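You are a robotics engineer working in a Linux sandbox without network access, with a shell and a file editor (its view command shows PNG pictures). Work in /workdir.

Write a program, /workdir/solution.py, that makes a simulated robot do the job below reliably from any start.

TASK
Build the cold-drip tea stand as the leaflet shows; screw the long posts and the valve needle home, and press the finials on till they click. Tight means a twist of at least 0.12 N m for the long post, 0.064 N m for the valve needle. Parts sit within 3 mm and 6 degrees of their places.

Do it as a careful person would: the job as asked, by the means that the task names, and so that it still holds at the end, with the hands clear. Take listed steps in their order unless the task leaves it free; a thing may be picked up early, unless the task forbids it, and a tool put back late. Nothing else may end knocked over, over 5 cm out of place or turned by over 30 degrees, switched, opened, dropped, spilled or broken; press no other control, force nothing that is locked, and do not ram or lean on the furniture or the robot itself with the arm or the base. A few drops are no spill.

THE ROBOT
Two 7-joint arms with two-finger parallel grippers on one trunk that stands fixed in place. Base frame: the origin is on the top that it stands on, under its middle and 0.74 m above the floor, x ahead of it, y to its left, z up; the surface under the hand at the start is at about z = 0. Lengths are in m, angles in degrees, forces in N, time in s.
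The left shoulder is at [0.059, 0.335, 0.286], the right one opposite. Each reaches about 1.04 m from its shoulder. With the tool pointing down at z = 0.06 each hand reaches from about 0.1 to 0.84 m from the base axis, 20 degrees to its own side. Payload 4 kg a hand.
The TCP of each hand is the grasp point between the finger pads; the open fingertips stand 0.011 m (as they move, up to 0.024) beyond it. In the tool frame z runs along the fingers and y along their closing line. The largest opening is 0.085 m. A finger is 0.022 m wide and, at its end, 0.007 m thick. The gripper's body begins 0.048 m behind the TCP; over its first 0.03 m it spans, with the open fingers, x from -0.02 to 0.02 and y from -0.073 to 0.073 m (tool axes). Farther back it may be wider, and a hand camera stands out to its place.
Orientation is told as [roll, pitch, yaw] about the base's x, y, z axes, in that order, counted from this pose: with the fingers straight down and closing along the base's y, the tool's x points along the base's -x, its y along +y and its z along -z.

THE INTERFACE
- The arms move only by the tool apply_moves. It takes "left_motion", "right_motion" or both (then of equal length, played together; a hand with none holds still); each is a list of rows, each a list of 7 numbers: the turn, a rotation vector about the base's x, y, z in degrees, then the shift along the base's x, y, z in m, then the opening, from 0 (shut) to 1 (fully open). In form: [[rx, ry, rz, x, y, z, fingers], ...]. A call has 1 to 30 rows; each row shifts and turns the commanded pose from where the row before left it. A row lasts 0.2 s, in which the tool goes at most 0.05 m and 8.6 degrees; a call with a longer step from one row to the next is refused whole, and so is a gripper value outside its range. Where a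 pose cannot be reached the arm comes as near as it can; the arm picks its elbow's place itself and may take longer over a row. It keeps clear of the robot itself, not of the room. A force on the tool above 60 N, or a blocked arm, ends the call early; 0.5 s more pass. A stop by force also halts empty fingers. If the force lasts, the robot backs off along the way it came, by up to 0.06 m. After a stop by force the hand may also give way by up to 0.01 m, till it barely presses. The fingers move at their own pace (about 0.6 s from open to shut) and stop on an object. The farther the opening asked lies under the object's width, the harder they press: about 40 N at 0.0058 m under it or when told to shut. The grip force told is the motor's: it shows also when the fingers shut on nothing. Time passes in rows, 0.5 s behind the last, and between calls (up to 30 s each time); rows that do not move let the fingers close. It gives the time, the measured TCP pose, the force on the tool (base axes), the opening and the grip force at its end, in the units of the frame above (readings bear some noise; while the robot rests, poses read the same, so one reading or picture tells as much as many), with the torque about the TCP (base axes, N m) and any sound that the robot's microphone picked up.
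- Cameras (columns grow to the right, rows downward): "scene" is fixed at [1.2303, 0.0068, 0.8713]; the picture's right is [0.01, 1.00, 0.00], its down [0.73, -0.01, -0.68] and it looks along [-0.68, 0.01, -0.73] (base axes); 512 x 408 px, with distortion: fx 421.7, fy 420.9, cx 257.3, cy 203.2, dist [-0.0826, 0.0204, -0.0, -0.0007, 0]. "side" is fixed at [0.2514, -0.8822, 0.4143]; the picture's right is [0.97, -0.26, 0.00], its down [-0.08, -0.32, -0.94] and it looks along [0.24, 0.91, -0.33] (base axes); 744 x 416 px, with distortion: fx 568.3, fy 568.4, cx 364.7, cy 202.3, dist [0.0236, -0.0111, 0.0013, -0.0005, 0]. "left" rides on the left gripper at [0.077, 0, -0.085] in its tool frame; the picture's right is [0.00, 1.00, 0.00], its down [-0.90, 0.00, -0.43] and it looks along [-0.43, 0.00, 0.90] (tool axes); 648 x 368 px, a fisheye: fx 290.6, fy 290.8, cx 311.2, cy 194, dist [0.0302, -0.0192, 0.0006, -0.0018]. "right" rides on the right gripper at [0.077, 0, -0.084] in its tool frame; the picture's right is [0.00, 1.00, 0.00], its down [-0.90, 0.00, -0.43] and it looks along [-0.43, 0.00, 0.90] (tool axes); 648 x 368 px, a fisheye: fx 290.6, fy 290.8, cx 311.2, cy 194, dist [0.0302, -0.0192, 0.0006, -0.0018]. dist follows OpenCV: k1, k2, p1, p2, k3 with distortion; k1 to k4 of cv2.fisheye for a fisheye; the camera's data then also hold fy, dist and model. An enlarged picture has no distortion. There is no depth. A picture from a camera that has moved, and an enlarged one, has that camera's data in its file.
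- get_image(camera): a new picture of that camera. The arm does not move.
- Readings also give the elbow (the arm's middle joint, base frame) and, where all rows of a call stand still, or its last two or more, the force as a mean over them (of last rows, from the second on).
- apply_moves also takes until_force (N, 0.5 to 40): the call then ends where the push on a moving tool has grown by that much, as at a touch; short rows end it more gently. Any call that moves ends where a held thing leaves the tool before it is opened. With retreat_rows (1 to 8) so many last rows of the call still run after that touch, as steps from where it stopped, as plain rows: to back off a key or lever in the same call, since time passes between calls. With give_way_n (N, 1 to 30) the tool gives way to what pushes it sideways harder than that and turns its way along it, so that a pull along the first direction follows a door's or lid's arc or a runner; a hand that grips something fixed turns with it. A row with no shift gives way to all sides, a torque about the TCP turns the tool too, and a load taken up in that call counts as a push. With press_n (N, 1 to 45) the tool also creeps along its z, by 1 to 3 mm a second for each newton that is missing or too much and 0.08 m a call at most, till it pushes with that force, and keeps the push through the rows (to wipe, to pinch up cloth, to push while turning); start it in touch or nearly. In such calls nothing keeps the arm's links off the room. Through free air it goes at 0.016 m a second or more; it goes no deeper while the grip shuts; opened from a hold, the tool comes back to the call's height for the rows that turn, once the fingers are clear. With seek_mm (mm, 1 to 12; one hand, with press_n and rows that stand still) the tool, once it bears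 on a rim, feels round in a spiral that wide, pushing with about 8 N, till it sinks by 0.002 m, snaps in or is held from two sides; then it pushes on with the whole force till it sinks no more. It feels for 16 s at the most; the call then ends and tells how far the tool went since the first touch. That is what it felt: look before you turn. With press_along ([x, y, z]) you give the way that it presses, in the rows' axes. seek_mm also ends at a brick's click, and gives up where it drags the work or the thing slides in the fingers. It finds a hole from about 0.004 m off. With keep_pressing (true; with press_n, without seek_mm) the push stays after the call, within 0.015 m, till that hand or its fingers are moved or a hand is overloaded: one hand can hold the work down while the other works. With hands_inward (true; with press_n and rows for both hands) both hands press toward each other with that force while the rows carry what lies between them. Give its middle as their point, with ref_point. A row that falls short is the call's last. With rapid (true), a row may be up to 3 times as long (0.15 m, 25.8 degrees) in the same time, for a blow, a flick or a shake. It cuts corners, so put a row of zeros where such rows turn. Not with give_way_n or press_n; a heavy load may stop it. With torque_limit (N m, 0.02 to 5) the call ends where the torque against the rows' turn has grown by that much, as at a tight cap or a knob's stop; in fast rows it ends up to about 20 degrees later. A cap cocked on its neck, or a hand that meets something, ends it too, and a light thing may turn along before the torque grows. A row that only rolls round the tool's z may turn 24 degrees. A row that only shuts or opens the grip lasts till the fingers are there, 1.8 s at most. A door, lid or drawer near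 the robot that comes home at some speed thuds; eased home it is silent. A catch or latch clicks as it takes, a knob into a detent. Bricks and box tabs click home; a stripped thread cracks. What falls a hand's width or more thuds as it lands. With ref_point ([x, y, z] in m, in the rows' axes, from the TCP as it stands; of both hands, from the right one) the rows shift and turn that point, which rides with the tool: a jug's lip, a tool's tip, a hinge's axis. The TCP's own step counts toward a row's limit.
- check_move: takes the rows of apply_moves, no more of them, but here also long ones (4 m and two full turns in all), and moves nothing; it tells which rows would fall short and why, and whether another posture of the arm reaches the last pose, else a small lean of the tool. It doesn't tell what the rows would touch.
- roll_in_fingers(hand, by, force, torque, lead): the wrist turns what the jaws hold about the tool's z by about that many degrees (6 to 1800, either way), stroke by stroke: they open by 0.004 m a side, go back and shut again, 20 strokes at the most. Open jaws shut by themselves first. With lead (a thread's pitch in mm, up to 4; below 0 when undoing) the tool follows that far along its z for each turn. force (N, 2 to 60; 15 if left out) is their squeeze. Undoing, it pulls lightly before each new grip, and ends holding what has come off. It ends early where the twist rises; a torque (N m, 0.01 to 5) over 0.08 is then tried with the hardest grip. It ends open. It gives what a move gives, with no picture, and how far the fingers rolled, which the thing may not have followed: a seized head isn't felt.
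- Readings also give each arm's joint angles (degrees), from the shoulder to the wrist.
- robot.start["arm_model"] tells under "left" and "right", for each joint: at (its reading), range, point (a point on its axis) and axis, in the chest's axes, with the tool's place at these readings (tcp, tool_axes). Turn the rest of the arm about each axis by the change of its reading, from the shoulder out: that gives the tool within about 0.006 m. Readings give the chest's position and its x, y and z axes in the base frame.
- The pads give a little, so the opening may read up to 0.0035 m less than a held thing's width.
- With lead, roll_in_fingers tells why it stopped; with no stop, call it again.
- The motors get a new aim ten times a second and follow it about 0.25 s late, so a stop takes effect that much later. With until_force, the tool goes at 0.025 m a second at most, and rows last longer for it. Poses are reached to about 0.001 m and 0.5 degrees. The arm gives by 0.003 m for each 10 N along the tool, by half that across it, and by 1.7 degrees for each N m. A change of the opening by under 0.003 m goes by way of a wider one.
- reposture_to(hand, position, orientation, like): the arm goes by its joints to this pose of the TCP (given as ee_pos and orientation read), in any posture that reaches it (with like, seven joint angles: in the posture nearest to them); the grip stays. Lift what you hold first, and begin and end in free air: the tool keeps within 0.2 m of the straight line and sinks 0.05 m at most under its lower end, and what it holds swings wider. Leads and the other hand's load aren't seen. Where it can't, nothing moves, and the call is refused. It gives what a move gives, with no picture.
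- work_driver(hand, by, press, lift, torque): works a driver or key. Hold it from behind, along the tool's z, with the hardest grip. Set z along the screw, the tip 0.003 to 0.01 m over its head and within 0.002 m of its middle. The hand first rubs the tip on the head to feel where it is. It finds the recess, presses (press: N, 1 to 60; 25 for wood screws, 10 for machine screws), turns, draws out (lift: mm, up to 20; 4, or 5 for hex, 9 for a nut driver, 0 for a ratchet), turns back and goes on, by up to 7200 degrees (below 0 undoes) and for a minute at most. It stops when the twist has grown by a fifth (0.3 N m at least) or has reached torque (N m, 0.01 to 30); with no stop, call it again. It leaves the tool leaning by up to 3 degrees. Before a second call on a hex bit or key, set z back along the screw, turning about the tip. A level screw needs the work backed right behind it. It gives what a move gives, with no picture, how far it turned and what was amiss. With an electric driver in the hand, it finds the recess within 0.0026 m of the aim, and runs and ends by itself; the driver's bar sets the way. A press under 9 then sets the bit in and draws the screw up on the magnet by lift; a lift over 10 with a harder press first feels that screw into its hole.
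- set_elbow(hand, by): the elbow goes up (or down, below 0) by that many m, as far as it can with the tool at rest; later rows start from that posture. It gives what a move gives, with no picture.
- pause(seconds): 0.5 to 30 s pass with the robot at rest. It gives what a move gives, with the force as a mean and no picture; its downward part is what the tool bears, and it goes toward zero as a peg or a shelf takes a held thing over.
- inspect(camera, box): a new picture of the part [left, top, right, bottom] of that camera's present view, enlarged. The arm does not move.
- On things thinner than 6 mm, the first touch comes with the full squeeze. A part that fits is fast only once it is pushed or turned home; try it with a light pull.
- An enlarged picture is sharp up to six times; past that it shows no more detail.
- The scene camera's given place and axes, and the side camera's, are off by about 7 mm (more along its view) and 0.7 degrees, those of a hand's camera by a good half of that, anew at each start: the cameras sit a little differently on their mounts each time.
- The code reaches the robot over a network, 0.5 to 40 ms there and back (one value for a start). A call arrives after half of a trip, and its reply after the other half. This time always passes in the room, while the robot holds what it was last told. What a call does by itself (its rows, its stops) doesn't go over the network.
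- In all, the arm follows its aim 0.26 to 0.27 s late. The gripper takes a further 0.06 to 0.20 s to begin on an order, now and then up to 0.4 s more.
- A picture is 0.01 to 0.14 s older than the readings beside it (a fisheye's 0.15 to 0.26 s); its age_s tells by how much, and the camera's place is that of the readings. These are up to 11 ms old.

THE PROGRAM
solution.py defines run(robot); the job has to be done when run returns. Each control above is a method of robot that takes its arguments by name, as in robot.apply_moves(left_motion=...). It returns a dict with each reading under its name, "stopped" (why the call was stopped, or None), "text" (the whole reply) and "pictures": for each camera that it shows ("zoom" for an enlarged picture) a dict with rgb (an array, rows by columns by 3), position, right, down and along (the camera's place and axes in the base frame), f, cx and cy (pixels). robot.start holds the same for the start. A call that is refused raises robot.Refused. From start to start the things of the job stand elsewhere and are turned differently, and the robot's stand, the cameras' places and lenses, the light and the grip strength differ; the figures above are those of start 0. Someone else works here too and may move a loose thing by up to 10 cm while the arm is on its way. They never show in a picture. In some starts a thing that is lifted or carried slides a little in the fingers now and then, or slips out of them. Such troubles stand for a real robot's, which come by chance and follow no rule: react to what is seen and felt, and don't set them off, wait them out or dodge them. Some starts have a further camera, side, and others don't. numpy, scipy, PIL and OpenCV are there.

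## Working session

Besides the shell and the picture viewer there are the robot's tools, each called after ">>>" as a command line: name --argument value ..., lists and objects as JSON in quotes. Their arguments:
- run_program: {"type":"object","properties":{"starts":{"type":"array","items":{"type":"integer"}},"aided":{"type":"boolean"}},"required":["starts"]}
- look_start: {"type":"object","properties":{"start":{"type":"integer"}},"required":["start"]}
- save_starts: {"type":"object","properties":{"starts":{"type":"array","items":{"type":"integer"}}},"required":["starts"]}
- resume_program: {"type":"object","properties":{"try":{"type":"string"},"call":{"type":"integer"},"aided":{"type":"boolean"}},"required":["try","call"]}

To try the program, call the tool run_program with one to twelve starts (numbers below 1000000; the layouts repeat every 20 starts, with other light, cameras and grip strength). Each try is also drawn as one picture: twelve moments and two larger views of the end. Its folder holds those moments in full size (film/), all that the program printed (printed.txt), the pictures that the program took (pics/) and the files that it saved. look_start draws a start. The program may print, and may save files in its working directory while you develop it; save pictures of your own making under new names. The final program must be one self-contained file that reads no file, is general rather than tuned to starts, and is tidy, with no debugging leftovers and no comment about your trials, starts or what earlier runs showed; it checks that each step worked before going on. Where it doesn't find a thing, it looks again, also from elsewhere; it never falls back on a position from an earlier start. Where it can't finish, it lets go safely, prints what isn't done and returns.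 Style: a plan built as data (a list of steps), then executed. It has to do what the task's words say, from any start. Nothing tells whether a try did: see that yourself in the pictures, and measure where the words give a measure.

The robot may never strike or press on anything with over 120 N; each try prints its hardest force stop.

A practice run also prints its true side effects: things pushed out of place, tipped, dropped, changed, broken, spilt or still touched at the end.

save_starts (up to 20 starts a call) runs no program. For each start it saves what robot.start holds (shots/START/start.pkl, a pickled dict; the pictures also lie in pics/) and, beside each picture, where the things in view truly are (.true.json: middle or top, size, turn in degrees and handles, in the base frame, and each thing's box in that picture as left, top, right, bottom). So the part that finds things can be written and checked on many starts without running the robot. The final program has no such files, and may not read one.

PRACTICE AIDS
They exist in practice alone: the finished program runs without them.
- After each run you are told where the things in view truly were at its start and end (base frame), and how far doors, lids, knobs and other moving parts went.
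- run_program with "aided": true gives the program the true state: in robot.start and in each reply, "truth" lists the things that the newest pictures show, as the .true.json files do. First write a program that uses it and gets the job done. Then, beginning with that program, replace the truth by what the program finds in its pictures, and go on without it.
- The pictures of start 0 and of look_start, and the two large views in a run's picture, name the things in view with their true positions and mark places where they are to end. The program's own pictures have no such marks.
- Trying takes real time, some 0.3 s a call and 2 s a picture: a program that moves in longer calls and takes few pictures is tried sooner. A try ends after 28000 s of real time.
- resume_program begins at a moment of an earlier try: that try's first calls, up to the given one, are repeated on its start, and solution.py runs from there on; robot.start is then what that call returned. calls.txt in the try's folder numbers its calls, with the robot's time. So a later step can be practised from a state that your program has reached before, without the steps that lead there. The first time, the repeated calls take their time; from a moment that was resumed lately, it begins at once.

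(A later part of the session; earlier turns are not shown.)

```bash
cd /workdir; cat src/m4_find.py src/m5_arm.py
```

```text
# ---------------------------------------------------------------- finding things

MAT_TOP = 0.010
SURE, PLAIN = 0.38, 0.55  # scores from which a find is believed, and from which it is beyond doubt
PILLARS = np.array([[0.06, 0.33], [0.06, -0.33], [0.0, 0.0]])
WORK_AREA = np.array([[0.0, -0.55], [1.02, 0.62]])


def cells(low, high, step):
    """A grid of (x, y) points."""
    return np.stack(np.meshgrid(*(np.arange(a, b, step) for a, b in zip(low, high)), indexing="ij"), -1)


def at_height(xy, z):
    return np.concatenate([xy, np.broadcast_to(z, xy.shape[:-1])[..., None]], -1)


def agreement(views, maps, points):
    """The mean of the views' maps where they show the points."""
    total = weight = 0.0
    for view, values in zip(views, maps):
        uv = view.project(points)
        shown = view.shows(uv)
        total, weight = total + shown * view.read(values, uv), weight + shown
    return total / (weight + 0.1)


def flat_agreement(views, maps, grid, z):
    """The same for a whole grid at the height z."""
    total = sum(view.lay_flat(values, grid, z) for view, values in zip(views, maps))
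    return total / (sum(view.lay_flat(view.clear, grid, z) for view in views) + np.float32(0.1))


def colour_fit(shape, views, place):
    """How far the views show the shape's colours where it would be."""
    return np.concatenate([agreement(views, [view.likeness(look) for view in views], apply(place, points))
                           for look, points in shape.swatches.items()]).mean()


class Table:
    """The table's top and the blue mat on it."""

    STEP = 0.002

    def __init__(self, views):
        grid = cells(*WORK_AREA, self.STEP)
        blue = flat_agreement(views, [v.likeness(["mat"]) for v in views], grid, MAT_TOP)
        points = grid[self.largest_patch(blue > 0.5)]
        yaw = cv2.minAreaRect(np.float32(points))[2]
        low, high = np.percentile(points @ turn("z", yaw)[:2, :2], [0.3, 99.7], axis=0)
        self.mat = turn("z", yaw) @ shift(*(low + high) / 2)
        self.half = (high - low) / 2 * 1.006
        top = flat_agreement(views, [v.likeness(["mat", "table", "paper"]) for v in views], grid, 0.0)
        self.outline = cv2.convexHull(np.float32(grid[self.largest_patch(top > 0.6)]))
        self.bare = np.any([v.lay_flat(v.likeness(["mat"]), grid, MAT_TOP) > 0.45 for v in views], 0) & (blue > 0.2)
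        slab = Shape(Solid(rod(1, -20, MAT_TOP / MM), ("mat",), core=self.half / MM))
        self.things = [Thing("table", np.eye(4), margin=0.0), Thing("mat", self.mat, slab, margin=0.0)]

    @staticmethod
    def largest_patch(mask):
        solid = cv2.morphologyEx(np.uint8(mask), cv2.MORPH_OPEN, np.ones((7, 7), np.uint8))
        _, labels, stats, _ = cv2.connectedComponentsWithStats(cv2.dilate(solid, np.ones((15, 15), np.uint8)))
        return (labels == 1 + stats[1:, cv2.CC_STAT_AREA].argmax()) & (solid > 0)

    def inset(self, xy):
        """How far inside the mat's border the points lie."""
        return np.min(self.half - np.abs((xy - self.mat[:2, 3]) @ self.mat[:2, :2]), -1)

    def is_bare(self, xy):
        """Which of the points are on the mat and were seen with nothing on them."""
        cell = np.clip(np.round((xy - WORK_AREA[0]) / self.STEP).astype(int), 0, np.array(self.bare.shape) - 1)
        return self.bare[cell[..., 0], cell[..., 1]]

    def outward(self, xy):
        """The way out over the mat's nearest border."""
        local = (xy - self.mat[:2, 3]) @ self.mat[:2, :2]
        side = np.argmin(self.half - np.abs(local))
        return self.mat[:3, side] * np.sign(local[side])

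    def bears(self, xy):
        """Which of the points are places where a part could lie."""
        corners = self.outline[:, 0]
        inward = unit(np.roll(corners, -1, 0) - corners)[:, ::-1] * [-1, 1]
        on_top = np.all(xy @ inward.T - np.sum(corners * inward, 1) > -0.01, -1)
        return on_top & (np.linalg.norm(xy[..., None, :] - PILLARS, axis=-1).min(-1) > 0.06)


def find_leaflet(views):
    """The leaflet's leaning board, or None."""
    maps = [cv2.GaussianBlur(v.likeness(["paper"]) - v.likeness(["table", "mat", "floor"]), (0, 0), 1.5) for v in views]
    half, line, ones = SHAPES["leaflet"].solids[0].core, np.linspace(-1, 1, 14), np.ones(14)
    border = np.concatenate([np.c_[line, ones], np.c_[line, -ones], np.c_[ones, line], np.c_[-ones, line]])
    lean = shift(z=0.002) @ turn("x", 60) @ shift(y=half[1])

    def contrast(feet, yaw, widths):
        """How much more like paper it is just inside the board's border than just outside."""
        rings = at_height(np.array([border * (half + side * w * MM) for w in widths for side in (-1, 1)]), 0.0)
        points = at_height(feet, 0.0)[:, None, None] + apply(turn("z", yaw) @ lean, rings)
        return agreement(views, maps, points).mean(2) @ np.resize([1, -1], len(rings)) / len(widths)

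    spots, guesses = cells((0.05, -0.5), (0.9, 0.6), 0.015).reshape(-1, 2), []
    for yaw in range(0, 360, 5):
        behind = turn("z", yaw)[:2, 1]
        feet = spots[spots @ behind < 0.15]
        feet = feet[agreement(views, maps, at_height(feet + behind * 0.02, 0.035)) > 0]
        if len(feet):
            scores = contrast(feet, yaw, [18, 60])
            guesses.append((scores.max(), [*feet[scores.argmax()] * 100, yaw]))
    fits = [minimize(lambda s: -contrast(s[None, :2] / 100, s[2], [4, 12])[0], state, method="Nelder-Mead",
                     options={"initial_simplex": np.vstack([state, state + np.eye(3)]), "xatol": 0.05})
            for _, state in sorted(guesses, key=lambda guess: -guess[0])[:6]]
    best = min(fits, key=lambda fit: fit.fun, default=None)
    if best is None or best.fun > -0.25:
        return None
    return Thing("leaflet", standing([*best.x[:2] / 100, 0], best.x[2]) @ lean, margin=6 * MM, score=-best.fun)


def lies(name):
    """The ways in which the part may lie: its axes, and how unusual that is."""
    if name in OBLONG:
        return [(turn("z", yaw), 0.0) for yaw in range(0, 180, 5)]
    if name == "coaster":
        return [(np.eye(4), 0.0)]
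    odd = {"lid": (), "spreader": (30, 130), "strainer": (76,), "finial": (30, 90, 158)}.get(name, (30, 60, 90))
    inverted = [] if "post" in name else [(turn("x", 180), 0.15 if name == "beaker" else 0.05)]
    return [(np.eye(4), 0.0), *inverted,
            *((turn("z", yaw) @ turn("y", tilt), 0.04 if tilt > 70 else 0.08)
              for tilt in odd for yaw in range(0, 360, 15))]


def settled(shape, place, floor):
    """The pose raised or lowered till the part's lowest point is at the height of floor."""
    return moved(place, UP * (floor - apply(place, shape.point)[:, 2].min()))


def tipped(shape, place, axis, degrees):
    """The pose turned about the part's middle."""
    middle = apply(place, shape.middle)
    return shift(*middle) @ turn(axis, degrees) @ shift(*-middle) @ place


class Search:
    """Looks for parts in some views, over a region; what is found is not taken for another part again."""

    def __init__(self, views, table, low, high, step, screens):
        self.views, self.table, self.step, self.screens = views, table, step, screens
        self.grid = cells(low, high, step)
        self.on_mat, self.mat_level = table.inset(self.grid) > 0, round(MAT_TOP / step)
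        self.possible = np.float32([table.bears(row) for row in self.grid]) * self.nearness(self.grid)
        self.claimed = [np.zeros_like(view.clear) for view in views]
        self.taken = []

    def nearness(self, xy):
        """Parts are less likely far from the mat."""
        return np.clip(1.4 + 4 * self.table.inset(xy), 0.4, 1)

    def claim(self, thing):
        """Leaves the pixels of a known thing out of further searches."""
        self.taken.append(thing)
        for solid in thing.shape.solids:
            if not solid.hole:
                points = apply(thing.pose, solid.edges()[:, 0])
                for view, mask in zip(self.views, self.claimed):
                    view.paint(mask, points, 1, 2)

    def maps(self, look):
        return [view.likeness(look) * (1 - np.float32(0.7) * mask) for view, mask in zip(self.views, self.claimed)]

    def colour_peaks(self, name, maps):
        """Yields the poses in which the part's colours fit best: score, spot, how unusual, pose."""
        shape, cell = SHAPES[name], np.array([self.step, self.step, MAT_TOP / self.mat_level])
        pad, (rows, cols) = int(shape.reach / self.step) + 2, self.on_mat.shape

        def plane(look, level):
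            return flat_agreement(self.views, maps[look], self.grid, level * cell[2])

        @cache
        def layer(look, level):
            return np.pad(np.where(self.on_mat, plane(look, level + self.mat_level), plane(look, level)), pad)

        for axes, unusual in lies(name):
            place = settled(shape, axes @ shift(*-shape.middle), 0.005 if name == "shelf" else 0.0)
            swatches = [(look, *at) for look, points in shape.swatches.items()
                        for at in np.round(apply(place, points) / cell).astype(int)]
            score = sum(layer(look, level)[pad + i:pad + i + rows, pad + j:pad + j + cols]
                        for look, i, j, level in swatches) * self.possible / len(swatches)
            for _ in range(4):
                i, j = np.unravel_index(score.argmax(), score.shape)
                yield score[i, j] - unusual, self.grid[i, j], unusual, moved(place, [*self.grid[i, j], 0])
                score[max(i - 6, 0):i + 7, max(j - 6, 0):j + 7] = 0

    def guesses(self, name, maps, count):
        """The best of the colour peaks that differ from one another."""
        peaks, chosen = sorted(self.colour_peaks(name, maps), key=lambda peak: -peak[0]), []
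        for score, spot, unusual, place in peaks:
            peers = [c for c in chosen if bool(c[1]) == bool(unusual)]
            twins = [c for c in peers if np.linalg.norm(c[0] - spot) < 0.025]
            alike = any(angle(c[2][:3, 2], place[:3, 2]) < 40 for c in twins)
            if score > max(0.12, 0.5 * peaks[0][0]) and len(peers) < (count if unusual else 3) and not alike:
                chosen.append((spot, unusual, place))
        return chosen

    def rests(self, name, spot, unusual, place):
        """The ways in which a guess may rest: its pose, the floor's height, whether it is level, how unusual."""
        shape, inset = SHAPES[name], self.table.inset(spot)
        level = abs(place[2, 2]) > 0.99 and name != "needle"
        floors = [MAT_TOP] if inset > shape.radius else [0.0] if inset < -shape.radius - 0.005 else [0.0, MAT_TOP]
        for floor in floors + ([2 * MAT_TOP] if name == "shelf" else []):
            yield place, floor, level, unusual
        if len(floors) == 2 and level:
            for tilt in (14, 27):
                yield tipped(shape, place, np.cross(UP, self.table.outward(spot)), tilt), 0.0, False, unusual + 0.05

    def refine(self, shape, place, floor, level, views, reach):
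        """Fits the part to the edges in the views, as it rests on the floor."""
        give = 0 if level else 8
        place = best_shift(shape, views, settled(shape, place, floor), np.eye(3), reach, self.screens)
        place, _ = fit_pose(shape, views, place, [3, 3, give / 6, give, give, 8],
                            spreads=(reach / MM / 4, 2, 1.5) if not level or shape.radius > 0.05 else (1.5,),
                            screens=self.screens)
        place = settled(shape, place, floor)
        fits = [fit_pose(shape, [view], place, [2, 2, give / 12, give / 3, give / 3, 2], spreads=(1.2, 0.8, 0.6),
                         screens=self.screens) for view in views]
        return fits[0][0], np.mean([quality for _, quality in fits])

    def find(self, name, count=6, reach=0.012, enough=0.6):
        """The best pose for the part and its score, from 0 to 1; it looks no further once that is enough."""
        shape = SHAPES[name]
        maps = {look: self.maps(look) for look in shape.swatches}
        best = (None, 0.0)
        for guess in self.guesses(name, maps, count):
            middle = apply(guess[2], shape.middle)
            views = sorted((v for v in self.views if np.mean(v.shows(v.project(apply(guess[2], shape.point)))) > 0.6),
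                           key=lambda v: np.linalg.norm(v.eye - middle))[:3]
            for place, floor, level, unusual in self.rests(name, *guess) if views else ():
                place, quality = self.refine(shape, place, floor, level, views, reach)
                colour = np.concatenate([agreement(self.views, maps[look], apply(place, points))
                                         for look, points in shape.swatches.items()]).mean()
                score = (np.sqrt(colour) * quality * (1 - unusual) * self.nearness(place[:2, 3])
                         * self.plausible(name, place, floor))
                if score > best[1]:
                    best = (place, score)
            if best[1] > enough:
                break
        return best

    def assign(self, parts, least):
        """Finds the parts, the surest first, so that none is given the place of another."""
        queue = [(-1.0, k, part) for k, part in enumerate(parts)]
        while queue:
            before, k, part = heapq.heappop(queue)
            part.lose()
            place, score = self.find(part.name)
            if score > least and (score > PLAIN or not queue or score >= -queue[0][0]):
                part.pose, part.score = place, score
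                self.claim(part)
            elif score > least or before == -1.0:
                heapq.heappush(queue, (-score, k, part))

    def plausible(self, name, place, floor):
        """Less than 1 for a pose that is inside the mat or another thing, or that hangs in the air."""
        shape = SHAPES[name]
        inside, points = apply(place, np.concatenate(list(shape.swatches.values()))), apply(place, shape.point)
        clash = any(np.mean(t.shape.gap(apply(inverse(t.pose), inside)) < -MM) > 0.1 for t in self.taken)
        sunk = np.max(np.minimum(self.table.inset(points[:, :2]), MAT_TOP - points[:, 2])) > 0.005
        hangs = floor > 0 and self.table.inset(apply(place, shape.middle)[:2]) < -0.004
        return 0.0 if clash else 0.7 if sunk or hangs else 1.0
# ---------------------------------------------------------------- arms

FELL_SHORT = "it fell short"


class Kinematics:
    """One arm's joints, to foresee how it follows a path of its tool."""

    UPPER_ARM, FOREARM, HAND = 0.42, 0.315, 0.3095
    EASY_RANGE = np.radians([(-165, 165), (-20, 115), (-110, 110), (6, 141), (-120, 120), (12, 114), (-163, 163)])

    def __init__(self, start, hand):
        model = start["arm_model"][hand]
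        chest = pose(np.array(start["chest axes"]).T, start["chest position"])
        self.zero = np.radians(model["at"])
        self.points = apply(chest, model["point"])
        self.shoulder = self.points[1]
        self.axes = unit(np.array(model["axis"]) @ chest[:3, :3].T)
        self.tool = chest @ pose(Rotation.from_matrix(np.array(model["tool_axes"]).T).as_matrix(), model["tcp"])
        self.twists = np.zeros((7, 4, 4))
        self.twists[:, :3, :3] = np.cross(np.eye(3), self.axes[:, None])
        self.twists[:, :3, 3] = np.cross(self.points, self.axes)
        self.squares = self.twists @ self.twists

    def forward(self, joints):
        """The tool's pose, and a point on and the direction of each joint's axis."""
        q = (joints - self.zero)[:, None, None]
        links = np.eye(4) + np.sin(q) * self.twists + (1 - np.cos(q)) * self.squares
        for k in range(1, 7):
            links[k] = links[k - 1] @ links[k]
        points = np.einsum("kij,kj->ki", links[:, :3, :3], self.points) + links[:, :3, 3]
        return links[6] @ self.tool, points, np.einsum("kij,kj->ki", links[:, :3, :3], self.axes)

    def step(self, joints, goal):
        """The least change of the joints towards goal, and how far off the tool was."""
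        tool, points, axes = self.forward(joints)
        spin = goal[:3, :3] @ tool[:3, :3].T
        error = np.r_[goal[:3, 3] - tool[:3, 3], 0.15 * (spin - spin.T)[[2, 0, 1], [1, 2, 0]]]
        slopes = np.c_[np.cross(axes, tool[:3, 3] - points), 0.3 * axes].T
        return slopes.T @ np.linalg.solve(slopes @ slopes.T + 1e-4 * np.eye(6), error), np.linalg.norm(error)

    def trace(self, joints, path):
        """The joints at each pose of the path, or None if the arm would not get through."""
        low = np.minimum(self.EASY_RANGE[:, 0], joints - 0.02)
        high = np.maximum(self.EASY_RANGE[:, 1], joints + 0.02)
        postures = []
        for goal in path:
            for _ in range(4):
                change, error = self.step(joints, goal)
                joints = joints + change
                if error < 0.01:
                    break
            if error > 0.01 or np.any(joints < low) or np.any(joints > high):
                return None
            postures.append(joints)
        return postures

    def bones(self, joints):
        """Points along the arm's middle line, from the upper arm to the wrist."""
        chain = self.forward(joints)[1][2:6]
        return np.concatenate([np.linspace(a, b, 4)[1:] for a, b in itertools.pairwise(chain)])

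    def strain(self, tool):
        """How hard it is for the arm to hold its tool so; infinite where it cannot."""
        to_wrist = tool[:3, 3] - self.HAND * tool[:3, 2] - self.shoulder
        span = np.linalg.norm(to_wrist)
        if not 0.26 < span < 0.727:
            return np.inf
        out = to_wrist / span
        along = (self.UPPER_ARM ** 2 - self.FOREARM ** 2 + span ** 2) / (2 * span)
        elbow = along * out + np.sqrt(self.UPPER_ARM ** 2 - along ** 2) * unit(UP - out[2] * out)
        forearm, way = unit(to_wrist - elbow), tool[:3, 2]
        bend = angle(forearm, way)
        roll = angle(way - forearm * (way @ forearm), forearm * (elbow @ forearm) - elbow)
        if not 14 < bend < 114 or roll > 115:
            return np.inf
        return span + 25 * max(span - 0.68, 0.3 - span, 0) + max(bend - 104, 28 - bend, 0) / 8 + max(roll - 60, 0) / 40


class Arm:
    """One arm with its hand and camera; aim is the pose that it was last told, tool the one it measures."""

    HOME_JOINTS = np.radians([-17, 16, 0, 72, 0, 92, 0])
    GIVE = 0.6 * MM  # how far the aim lies beyond the tool for each newton of a push

    def __init__(self, robot, hand):
        self.robot, self.hand = robot, hand
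        self.side = 1 if hand == "left" else -1
        self.model, self.camera, self.lens = Kinematics(robot.start, hand), Camera(), robot.start["pictures"][hand]
        self.read(robot.start)
        self.aim, self.opening = self.tool, WIDEST
        self.lens_pose = inverse(self.tool) @ camera_pose(self.lens)
        self.load = self.held = None
        self.clicked = False
        self.home = self.model.forward(self.HOME_JOINTS)[0]

    def call(self, control, **arguments):
        try:
            reply = getattr(self.robot, control)(**arguments)
        except self.robot.Refused as refusal:
            raise Trouble(f"the robot refused a call ({refusal})") from None
        self.clicked |= any(sound in str(reply.get("heard")) for sound in ("snap", "click"))
        return reply

    def read(self, reply):
        def reading(name):
            return reply[f"{self.hand}_{name}"]

        axes = Rotation.from_euler("xyz", reading("orientation"), degrees=True).as_matrix()
        self.tool = pose(axes, reading("ee_pos")) @ DOWN
        self.joints = np.radians(reading("joint angles"))
        self.width, self.force = reading("grip_width"), np.array(reading("force"))

    @property
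    def azimuth(self):
        return heading(self.aim @ DOWN)

    @property
    def roll(self):
        """How far the wrist is rolled about the tool's z from the middle of its range, in degrees."""
        return np.degrees(self.joints[6]) * np.sign(self.model.axes[6] @ self.model.tool[:3, 2])

    def cloud(self):
        return tool_cloud(self.width, self.load.shape, self.held) if self.load else tool_cloud(self.opening)

    def is_home(self):
        return distance(self.aim, self.home) < MM

    def motion(self, path):
        """The rows for a path, as the argument of apply_moves or check_move."""
        opening = min(self.opening / WIDEST, 1)
        return {f"{self.hand}_motion": [np.r_[turn_between(a, b), b[:3, 3] - a[:3, 3], opening].tolist()
                                        for a, b in itertools.pairwise([self.aim, *path])]}

    def can_follow(self, path):
        """Asks the robot whether it reaches every pose of the path."""
        every = len(path) // 29 + 1
        reply = self.call("check_move", **self.motion([*path[every - 1:-1:every], path[-1]]))
        return "fall short" not in reply["text"]

    def follow(self, path, **options):
        """Moves through the poses, one a row; returns why the robot stopped early, or None."""
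        for first in range(0, len(path), 30):
            piece = path[first:first + 30]
            reply = self.call("apply_moves", **self.motion(piece), **options)
            self.read(reply)
            stopped, self.aim = reply["stopped"], piece[-1]
            if "press_n" in options:
                self.aim = moved(self.tool, -UP * self.GIVE * options["press_n"])
            elif distance(self.tool, self.aim) > 0.006 or np.linalg.norm(turn_between(self.tool, self.aim)) > 3:
                stopped = stopped or FELL_SHORT
            if stopped:
                self.aim = self.tool
            if self.load and (self.width < 4 * MM or "left the tool" in str(stopped)):
                self.load.lose()
                self.load = None
                raise Trouble("it slipped out of the fingers")
            if stopped:
                return stopped
        return None

    def travel(self, path, **options):
        """Follows a path through free air, and comes to rest."""
        stopped = self.follow([*path, path[-1]], **options)
        if stopped == FELL_SHORT and distance(self.tool, path[-1]) < 0.025:
            stopped = self.follow(glide(self.aim, path[-1], 0.01))
        if stopped:
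            raise Trouble(f"the {self.hand} arm did not get through ({stopped})")

    def rise_to(self, height):
        """Goes straight up to that height, or as far as the arm reaches."""
        path = glide(self.aim, moved(self.aim, UP * max(height - self.aim[2, 3], 0)), 0.01)
        while len(path) > 3 and self.model.trace(self.joints, path) is None:
            path.pop()
        if height > self.aim[2, 3]:
            self.travel(path)

    def creep(self, *goals, force=4.0, step=0.005):
        """Goes slowly through the goals till it feels a push; returns whether it did."""
        path = [p for a, b in itertools.pairwise([self.aim, *goals]) for p in glide(a, b, step)]
        return bool(self.follow(path, until_force=force))

    def press(self, force, **options):
        """Pushes straight down with that force; returns why the robot stopped, or None."""
        return self.follow([self.aim] * 5, press_n=force, press_along=[0, 0, -1], **options)

    def twist(self, degrees, pace, force, torque):
        """Pushes along the tool and turns it clockwise; returns how far, and whether the torque was reached."""
        start = self.tool
        path = [self.aim @ turn("z", max(a, 0)) for a in np.arange(-3 * pace, degrees + 0.1, pace)[:30]]
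        stopped = self.follow(path, press_n=force, torque_limit=torque)
        return (heading(inverse(start) @ self.tool) + 60) % 360 - 60, "torque grew" in str(stopped)

    def set_opening(self, width):
        """Moves the fingers, and eases any push of the arm."""
        self.opening = width
        self.follow([self.tool] * 2)

    def grip(self, part):
        """Shuts the fingers; returns whether they hold the part, else opens them again."""
        opening = self.opening
        self.set_opening(0.0)
        if abs(self.width - part.width + MM) < 4 * MM:
            self.load = part
        else:
            self.set_opening(opening)
        return self.load is part

    def let_go(self):
        self.load = None
        self.set_opening(min(self.width + 0.012, WIDEST))

    def unwind(self):
        """At home, brings the elbow and the wrist back to the middle of their ranges."""
        if np.abs(self.joints - self.HOME_JOINTS).max() > np.radians(20):
            angles = Rotation.from_matrix((self.home @ DOWN)[:3, :3]).as_euler("xyz", degrees=True)
            self.read(self.call("reposture_to", hand=self.hand, position=self.home[:3, 3].tolist(),
                                orientation=angles.tolist(), like=np.degrees(self.HOME_JOINTS).tolist()))
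            self.aim = self.home

    def look(self, point, radius):
        """An enlarged picture of what lies within radius of the point."""
        seen = apply(inverse(self.tool @ self.lens_pose), point)
        focal, size = self.lens["f"], np.array(self.lens["rgb"].shape[1::-1])
        half = np.clip(focal * np.arctan(radius / np.linalg.norm(seen)), 60, 200)
        centre = unit(seen[:2]) * np.radians(angle(seen, UP)) * focal + [self.lens["cx"], self.lens["cy"]]
        centre = np.clip(centre, [half, 30], size - [half, 30])
        extent = np.minimum(half, np.minimum(centre, size - centre))
        reply = self.call("inspect", camera=self.hand, box=np.r_[centre - extent, centre + extent].tolist())
        return View(reply["pictures"]["zoom"], self.camera, self.tool, self.width)
```

```bash
cd /workdir; cat src/m6_ways.py src/m7_cell.py
```

```text
# ---------------------------------------------------------------- ways and grasps

STANDOFF = 0.065
CRUISE = 0.15


def cheapest(options, *surcharges):
    """Yields the options, given as (cost, option), by rising cost; surcharges are worked out only as needed."""
    heap = sorted((cost, k, 0, option) for k, (cost, option) in enumerate(options) if cost < np.inf)
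    while heap:
        cost, k, stage, option = heapq.heappop(heap)
        if stage == len(surcharges):
            yield cost, option
            continue
        cost += surcharges[stage](option)
        if cost < np.inf:
            heapq.heappush(heap, (cost, k, stage + 1, option))


def column(foot, height, step=0.02):
    """Poses from height above foot down to it."""
    return [moved(foot, UP * z) for z in np.linspace(height, 0, int(height / step) + 2)]


def ways(start, goal, cruise):
    """Paths from start to goal that rise, cross over and come down, the plainest first."""
    a, b = start[:3, 3], goal[:3, 3]
    swing = unit(np.cross(start[:3, 2], goal[:3, 2])) * np.radians(angle(start[:3, 2], goal[:3, 2]))
    twist = heading(inverse(nudged(start, np.r_[0, 0, 0, swing])) @ goal)
    across, near = unit(np.cross(UP, b - a)), np.linalg.norm((b - a)[:2]) < 0.08
    levels = [0.0] * int(near) + [cruise] + [z for z in (0.24, 0.3, 0.36, 0.42, 0.48) if z > cruise + 0.02] + [0.0]
    bends = [(0, 1, 0), (0.35, 1, 0), (0, 0.65, 0), (0.35, 0.65, 0), (0.3, 0.7, 0.15), (0.3, 0.7, -0.15)]
    for level, (first, last, aside), spin in itertools.product(levels, bends, (twist, twist - 360 * np.sign(twist))):
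        vias = [(np.maximum(a + s * (b - a), [-np.inf, -np.inf, level]) + aside * across, s) for s in (first, last)]
        path, degrees = [], abs(spin) + np.degrees(np.linalg.norm(swing))
        for (p, s), (q, t) in itertools.pairwise([(a, 0), *vias, (b, 1)]):
            count = int(np.ceil(max(np.linalg.norm(q - p) / 0.04, degrees * (t - s) / 8) - 1e-6))
            for share in np.linspace(0, 1, count + 1)[bool(not path):] if count else ():
                done = s + share * (t - s)
                path.append(nudged(start @ turn("z", spin * done), np.r_[p + share * (q - p) - a, swing * done]))
        yield spin, path or [goal]


class Room:
    """The things that an arm has to keep clear of."""

    FAR = 0.02

    def __init__(self, things):
        self.things = things
        corners = [apply(thing.pose, thing.shape.hull) for thing in things]
        self.low = np.array([c.min(0) - t.margin for c, t in zip(corners, things)]) - 1.5 * self.FAR
        self.high = np.array([c.max(0) + t.margin for c, t in zip(corners, things)]) + 1.5 * self.FAR

    def gaps(self, points, radii, extra=0.0):
        """For each thing near the balls: how much room is left between them and it."""
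        points, radii = points.reshape(-1, 3), np.broadcast_to(radii, points.shape[:-1]).ravel()
        low, high = self.low - extra, self.high + extra
        for k in np.flatnonzero(np.all((low < points.max(0)) & (high > points.min(0)), 1)):
            thing, near = self.things[k], np.flatnonzero(points[:, 2] < high[k, 2])
            near = near[np.all((points[near] > low[k]) & (points[near] < high[k]), 1)]
            if len(near):
                yield np.min(thing.shape.gap(apply(inverse(thing.pose), points[near])) - radii[near]) - thing.margin

    def clearance(self, poses, cloud):
        return list(self.gaps(np.array([apply(p, cloud[:, :3]) for p in poses]), cloud[:, 3]))

    def crowding(self, poses, cloud):
        """A cost that grows as the cloud, at these poses, comes near to things; infinite if it meets one."""
        gaps = np.array(self.clearance(poses, cloud))
        return np.inf if np.any(gaps < 0) else np.sum(np.maximum(1 - gaps / 0.015, 0) ** 2)

    def route(self, model, joints, start, goal, cloud, then=(), accept=None):
        """A free path to goal from which the arm can go on through the poses then, and its last joints."""
        cruise = CRUISE - min(np.min(cloud[:, :3] @ p[2, :3]) for p in (start, goal))
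        ends = [min(self.clearance([p], cloud), default=self.FAR) - 2 * MM for p in (start, goal)]
        stuck = {}
        for spin, path in ways(start, goal, cruise):
            if stuck.get(spin, 0) > 7:
                continue
            postures = model.trace(joints, [*path, *then])
            if postures is None:
                stuck[spin] = stuck.get(spin, 0) + 1
            elif self.passes(model, [start, *path], postures, cloud, ends) and (not accept or accept([*path, *then])):
                return path, postures[-1]
        return None

    def passes(self, model, path, postures, cloud, ends):
        """Whether hand and arm keep a safe gap all along; near the ends the gap there is enough."""
        points = np.array([apply(p, cloud[:, :3]) for p in path])
        points = np.concatenate([points, (points[1:] + points[:-1]) / 2])
        safe = 0.015
        for end, gap in zip((points[0], points[len(path) - 1]), ends):
            safe = np.minimum(safe, gap + 0.2 * np.linalg.norm(points - end, axis=2))
        bones = np.array([model.bones(joints) for joints in postures[::2] + postures[-1:]])
        return (all(gap > 0 for gap in self.gaps(points, cloud[:, 3] + safe))
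                and all(gap > 0 for gap in self.gaps(bones, 0.055, extra=0.04)))


@dataclass
class Grasp:
    """A way to take a part: its pose (spun to suit), its pose in the tool's frame, and the fingers' opening."""
    place: np.ndarray
    held: np.ndarray
    opening: float
    tilt: float

    @property
    def tool(self):
        return self.place @ inverse(self.held)


@cache
def pad_places(name, tilt, up):
    """For a hand that leans by tilt from the part's axis: its axes, the places of its TCP that hold, and how well.

    up is the direction in the part's frame that points up as it is put down.
    """
    width, low, high, lowest = np.array(GRIPS[name]) * MM
    tip, axes, hull = fingertip(width), (turn("y", tilt) @ DOWN)[:3, :3], SHAPES[name].hull
    tcp = np.insert(cells((-0.012, low - 0.02), (0.0121, high + 0.03), 0.0005).reshape(-1, 2)[::3], 1, 0, 1)
    tcp -= (tip - 0.008) * axes[:, 2]
    on_pad = (UP * np.linspace(low, high, 24)[:, None] - tcp[:, None]) @ axes
    touching = (np.abs(on_pad[..., 0]) < PAD_HALF_WIDTH - 2 * MM) & (np.abs(on_pad[..., 2] - tip + 0.016) < 0.016)
    contact, share = touching.mean(1) * (high - low), touching / (touching.sum(1, keepdims=True) + 1e-6)
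    floor = lowest if up[2] > 0.9 else np.min(hull @ up) + 2 * MM
    fits = ((contact > min(4 * MM, 0.6 * (high - low)))
            & (np.min(hull @ axes[:, 2]) - tcp @ axes[:, 2] > -PALM)
            & (tcp @ up + np.min(finger_ends(width) @ axes.T @ up) > floor))
    merit = (np.minimum(contact / min(0.028, high - low), 1)
             - np.sum(share * (25 * np.abs(on_pad[..., 0]) + 0.3 * (on_pad[..., 2] > tip - 3 * MM)), 1))
    return pose(axes), tcp[fits], merit[fits]


def grasps(part, tilts, up, table):
    """Yields (cost, Grasp) for hands that lean by the tilts from the part's axis, from all sides."""
    width, low, high, _ = np.array(GRIPS[part.name]) * MM
    level = np.degrees(np.arctan2(part.pose[2, 1], part.pose[2, 0]))
    spins = (0, 180) if part.name == "shelf" else level + np.arange(0, 360, 15)
    ends = (1, -1) if high - low > 0.05 and part.tilt > 30 else (1,)
    for tilt in tilts:
        axes, tcp, merit = pad_places(part.name, tilt, tuple(np.round(up, 3)))
        for spin, spare in itertools.product(spins, (0.018, 0.01)):
            place, opening = part.pose @ turn("z", spin), min(width + spare, WIDEST)
            tool = place @ axes
            lean = angle(tool[:3, 2], -UP)
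            if lean > 58 or not len(tcp):
                continue
            tips = np.concatenate([finger_ends(width), finger_ends(opening)]) @ tool[:3, :3].T
            tips = apply(place, tcp)[:, None] + tips
            clear = np.all(tips[..., 2] > MAT_TOP * (table.inset(tips[..., :2]) > -3 * MM) + 1.5 * MM, 1)
            for end in ends if clear.any() else ():
                best = np.where(clear, merit + end * tcp[:, 2], -np.inf).argmax()
                cost = (lean + abs(tilt)) / 35 + 2 * (1 - merit[best]) + 2 * abs(tool[2, 1])
                yield (cost + 0.7 * (spare < 0.015) + 0.5 * (end < 0),
                       Grasp(place, inverse(moved(axes, tcp[best])), opening, tilt))


def viewpoints(arm, target, reach, azimuth):
    """Yields (cost, tool pose) from which the hand's camera sees the target from about that far and that side."""
    outward = unit((target - arm.model.shoulder) * [1, 1, 0])
    for lean, spin, extra in itertools.product((0, 15, -15, 30, 45), (0, 25, -25, 50, -50), (0, 0.06, 0.15)):
        axes = turn(np.cross(outward, UP), lean) @ turn("z", azimuth + spin) @ DOWN
        tool = shift(*target) @ axes @ shift(-0.04, 0, 0.085 - reach - extra)
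        yield abs(lean) / 20 + abs(spin) / 30 + extra * 12 + arm.model.strain(tool), tool


# ---------------------------------------------------------------- the work place

SEARCH_ORDER = ("plinth", "shelf", "dripper", "spreader", "needle", "coaster", "long post", "beaker", "lid",
                "short post", "strainer", "tank", "finial")
FAR_STATIONS = ((0.4, -90), (0.29, 0), (0.31, 90))
NEAR_STATIONS = ((0.17, 90), (0.17, 0), (0.17, -90))


class Bench:
    """What is known of the work place, and how the arms get about in it and look at it."""

    def __init__(self, robot):
        self.arms = [Arm(robot, hand) for hand in HANDS]
        self.table = self.leaflet = None
        self.loose, self.built = [], []
        self.fixtures = [Thing("mast", np.eye(4)),
                         *(Thing("pillar", shift(*arm.model.shoulder[:2])) for arm in self.arms)]

    def things(self):
        """All that is known to stand on the table."""
        carried = [arm.load for arm in self.arms]
        return [t for t in (self.leaflet, *self.loose, *self.built, *self.fixtures)
                if t and t.score and t not in carried]

    def room(self, arm, without=None, others_home=True):
        """What the arm has to keep clear of."""
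        things = [t for t in self.things() if t is not without] + (self.table.things if self.table else [])
        for other in self.arms:
            if other is not arm:
                joints = other.HOME_JOINTS if others_home else other.joints
                hand = apply(other.model.forward(joints)[0], thinned(hand_cloud(85)[:, :3], 0.07))
                things += [Thing("joint", shift(*p), margin=0.01) for p in (*other.model.bones(joints), *hand)]
        return Room(things)

    def move(self, arm, goal, then=()):
        """Takes the arm to goal by a free way, if there is one from which it can go on through the poses then."""
        room = self.room(arm, others_home=False)
        route = room.route(arm.model, arm.joints, arm.aim, goal, arm.cloud(), then, arm.can_follow)
        if route:
            arm.travel(route[0])
        return bool(route)

    def park(self, arm):
        """Takes the arm home, where it is clear of the work."""
        goals = [arm.home @ turn("z", spin) for spin in (0, 90, -90, 180)]
        if not arm.is_home() and not any(self.move(arm, goal) for goal in goals):
            arm.creep(moved(arm.aim, UP * 0.05))
            if not any(self.move(arm, goal) for goal in goals):
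                raise Trouble(f"the {arm.hand} arm finds no way home")
        arm.unwind()

    def make_way_for(self, arm):
        for other in self.arms:
            if other is not arm:
                self.park(other)

    def view(self, arm, target, radius, reach, azimuth):
        """A picture of the target from about that far and that side, or None if the arm cannot get there."""
        room, cloud = self.room(arm), arm.cloud() + [0, 0, 0, 0.015]
        options = cheapest(viewpoints(arm, target, reach, azimuth), lambda tool: room.crowding([tool], cloud))
        for _, tool in itertools.islice(options, 12):
            self.make_way_for(arm)
            if self.move(arm, tool):
                return arm.look(target, radius)
        return None

    def views(self, arm, target, radius, stations, azimuth):
        """Pictures of the target from those of the stations (distance, turn) that the arm gets to."""
        views = (self.view(arm, target, radius, reach, azimuth + spin) for reach, spin in stations)
        return [view for view in views if view]

    def overview(self, round_):
        """Pictures of the whole work area, taken from other places in each round."""
        views = []
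        for arm in sorted(self.arms, key=Arm.is_home):
            arm.opening = WIDEST if arm.aim[2, 3] > 0.3 else arm.opening
            azimuth, y = ((180, 0.18), (20, 0.12), (100, 0.26))[round_]
            for x in (0.2, 0.46, 0.72):
                views += self.views(arm, np.array([x, y * arm.side, 0]), 1.0, [(0.445, 0)], azimuth * arm.side)
        return views

    def get_bearings(self, names):
        """Finds the mat, the leaflet and the plinth, calibrates the hands' cameras on it, and finds the parts."""
        for arm in self.arms:
            arm.rise_to(0.37)
        views = []
        for round_ in range(3):
            views += self.overview(round_)
            for arm in self.arms:
                arm.camera.mat_colour = mat_colour([view for view in views if view.camera is arm.camera])
            self.table, self.leaflet = Table(views), find_leaflet(views)
            place, score = self.search(views, *WORK_AREA, step=0.006).find("plinth", reach=0.02)
            plinth = Thing("plinth", place)
            if self.leaflet and score > 0.15 and all(self.calibrate_on(arm, plinth, FAR_STATIONS) for arm in self.arms):
                break
        else:
            raise Trouble("the plinth or the leaflet is not to be seen")
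        for view in views:
            view.mask_hand()
        self.table, self.leaflet = Table(views), find_leaflet(views) or self.leaflet
        self.loose = [plinth, *(Thing(name, score=0.0) for name in names if name != "plinth")]
        self.take_stock(views)
        for part in self.loose:
            if part.score > SURE and part.tilt < 6 and part.name != "finial":
                part.known = True
                if part.name == "needle":
                    self.fixtures.append(Thing("holder", standing(part.pose[:3, 3])))

    def calibrate_on(self, arm, plinth, stations):
        """Learns how the arm's camera sits on its mount; returns whether it saw the plinth well enough."""
        views = self.views(arm, plinth.pose[:3, 3], 0.14, stations, heading(arm.home @ DOWN))
        if len(views) < 2:
            return False
        place = calibrate(arm.camera, views, best_shift(plinth.shape, views[:1], plinth.pose, np.eye(3), 0.02))
        if place is not None:
            plinth.pose = place
        return place is not None

    def search(self, views, low, high, step=0.004, known=()):
        """A search of that region, which leaves out the leaflet, the stand and the known things."""
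        search = Search(views, self.table, low, high, step, [(t.shape, t.pose) for t in self.built])
        for thing in filter(None, (self.leaflet, *self.built, *known)):
            search.claim(thing)
        return search

    def take_stock(self, views=()):
        """Finds the loose parts that are lost or were moved, looking from more and more places."""
        views = list(views)
        for round_ in range(3):
            if round_ or not views:
                views += self.overview(round_)
            lost = [part for part in self.loose
                    if round_ == 2 or part.score <= SURE or colour_fit(part.shape, views, part.pose) < 0.15]
            search = self.search(views, *WORK_AREA, known=[part for part in self.loose if part not in lost])
            search.assign(sorted(lost, key=lambda part: SEARCH_ORDER.index(part.name)), 0.5 * SURE)
            for part in lost:
                if 0 < part.score <= (SURE if part.tilt < 6 else PLAIN):
                    self.study(part)
            if all(part.score for part in self.loose):
                return

    def study(self, part):
        """Looks at a part closely from three sides to tell how it lies, or that it is gone."""
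        views = []
        for arm in sorted(self.arms, key=lambda arm: np.linalg.norm(arm.model.shoulder - part.middle)
                          + 0.3 * arm.is_home()):
            if len(views) < 2:
                views += self.views(arm, part.middle, part.shape.reach + 0.04, [(0.2, 0), (0.2, 70), (0.2, 140)],
                                    arm.azimuth)
        others = [thing for thing in self.loose if thing is not part and thing.score > SURE]
        spot = part.middle[:2]
        part.lose()
        if views:
            search = self.search(views, spot - 0.04, spot + 0.04, 0.002, others)
            place, score = search.find(part.name, count=12, reach=0.008, enough=0.85)
            if score > SURE:
                part.pose, part.score, part.known = place, score, True

    def confirm(self, arm, part):
        """Measures a part's place from just above it; returns whether it is there."""
        view = arm.look(part.middle, part.shape.reach + 0.02)
        screens = [(t.shape, t.pose) for t in self.things()
                   if t is not part and t.name in GRIPS and np.linalg.norm(t.middle - part.middle) < 0.2]
        give = 0 if part.tilt < 1 else 3
        place = best_shift(part.shape, [view], part.pose, np.eye(3), 0.008, screens)
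        place, quality = fit_pose(part.shape, [view], place, [2, 2, 0.3, give, give, 2], screens=screens,
                                  spreads=(2, 1.5, 1, 0.6, 0.4))
        part.known = quality * np.sqrt(max(colour_fit(part.shape, [view], place), 0.3)) > SURE
        if part.known:
            part.pose = place
        return part.known

    def candidates(self, name):
        """The loose parts of that kind of which it is clear how they lie."""
        parts = [part for part in self.loose if part.name == name]
        for last in (False, True):
            if not all(part.score for part in parts):
                self.take_stock()
            for part in parts:
                if part.score and not any(twin.known for twin in parts):
                    self.study(part)
            known = [part for part in parts if part.known]
            if known and (last or all(part.score for part in parts)):
                return known
        raise Trouble("it is not to be seen")

    def free_spots(self, part, lie, suits):
        """Some places on the bare mat where the part could be set down with the axes lie: (cost, pose)."""
        lie = settled(part.shape, lie @ shift(*-part.shape.middle), MAT_TOP)
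        room = Room([thing for thing in self.things() if thing is not part])
        body = apply(lie, part.shape.hull)
        cloud = np.c_[body, np.full(len(body), 0.008 if part.name == "plinth" else 0.018)]
        rim = cv2.convexHull(np.float32(body[:, :2]))
        under = cells(body.min(0)[:2] - 0.004, body.max(0)[:2] + 0.004, 0.003).reshape(-1, 2)
        under = at_height(under[[cv2.pointPolygonTest(rim, tuple(p), True) > -0.004 for p in under]], MAT_TOP + MM)

        def blocked(place):
            points = apply(place, under)
            own = part.shape.gap(apply(inverse(part.pose), points)) < 0.012
            return 0 if np.all(self.table.is_bare(points[:, :2]) | own) else np.inf

        spots = cells(*WORK_AREA, 0.015).reshape(-1, 2)
        spots = spots[self.table.inset(spots) > 0.02]
        yaws = range(0, 360 if lie[2, 2] < 0.9 else 180 if part.name in OBLONG else 1, 15)
        options = [(8 * np.linalg.norm(spot - [0.42, 0]), standing([*spot, 0], yaw)) for spot in spots for yaw in yaws]
        found = []
        for cost, place in cheapest(options, blocked, lambda place: 2 * room.crowding([place], cloud)):
            fresh = all(distance(place, other) > 0.04 or angle(place[:3, 0], other[:3, 0]) > 25 for _, other in found)
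            if fresh and suits(place @ lie):
                found.append((cost, place))
            if len(found) == (8 if len(yaws) == 1 else 20):
                break
        return [(cost, place @ lie) for cost, place in found]
```

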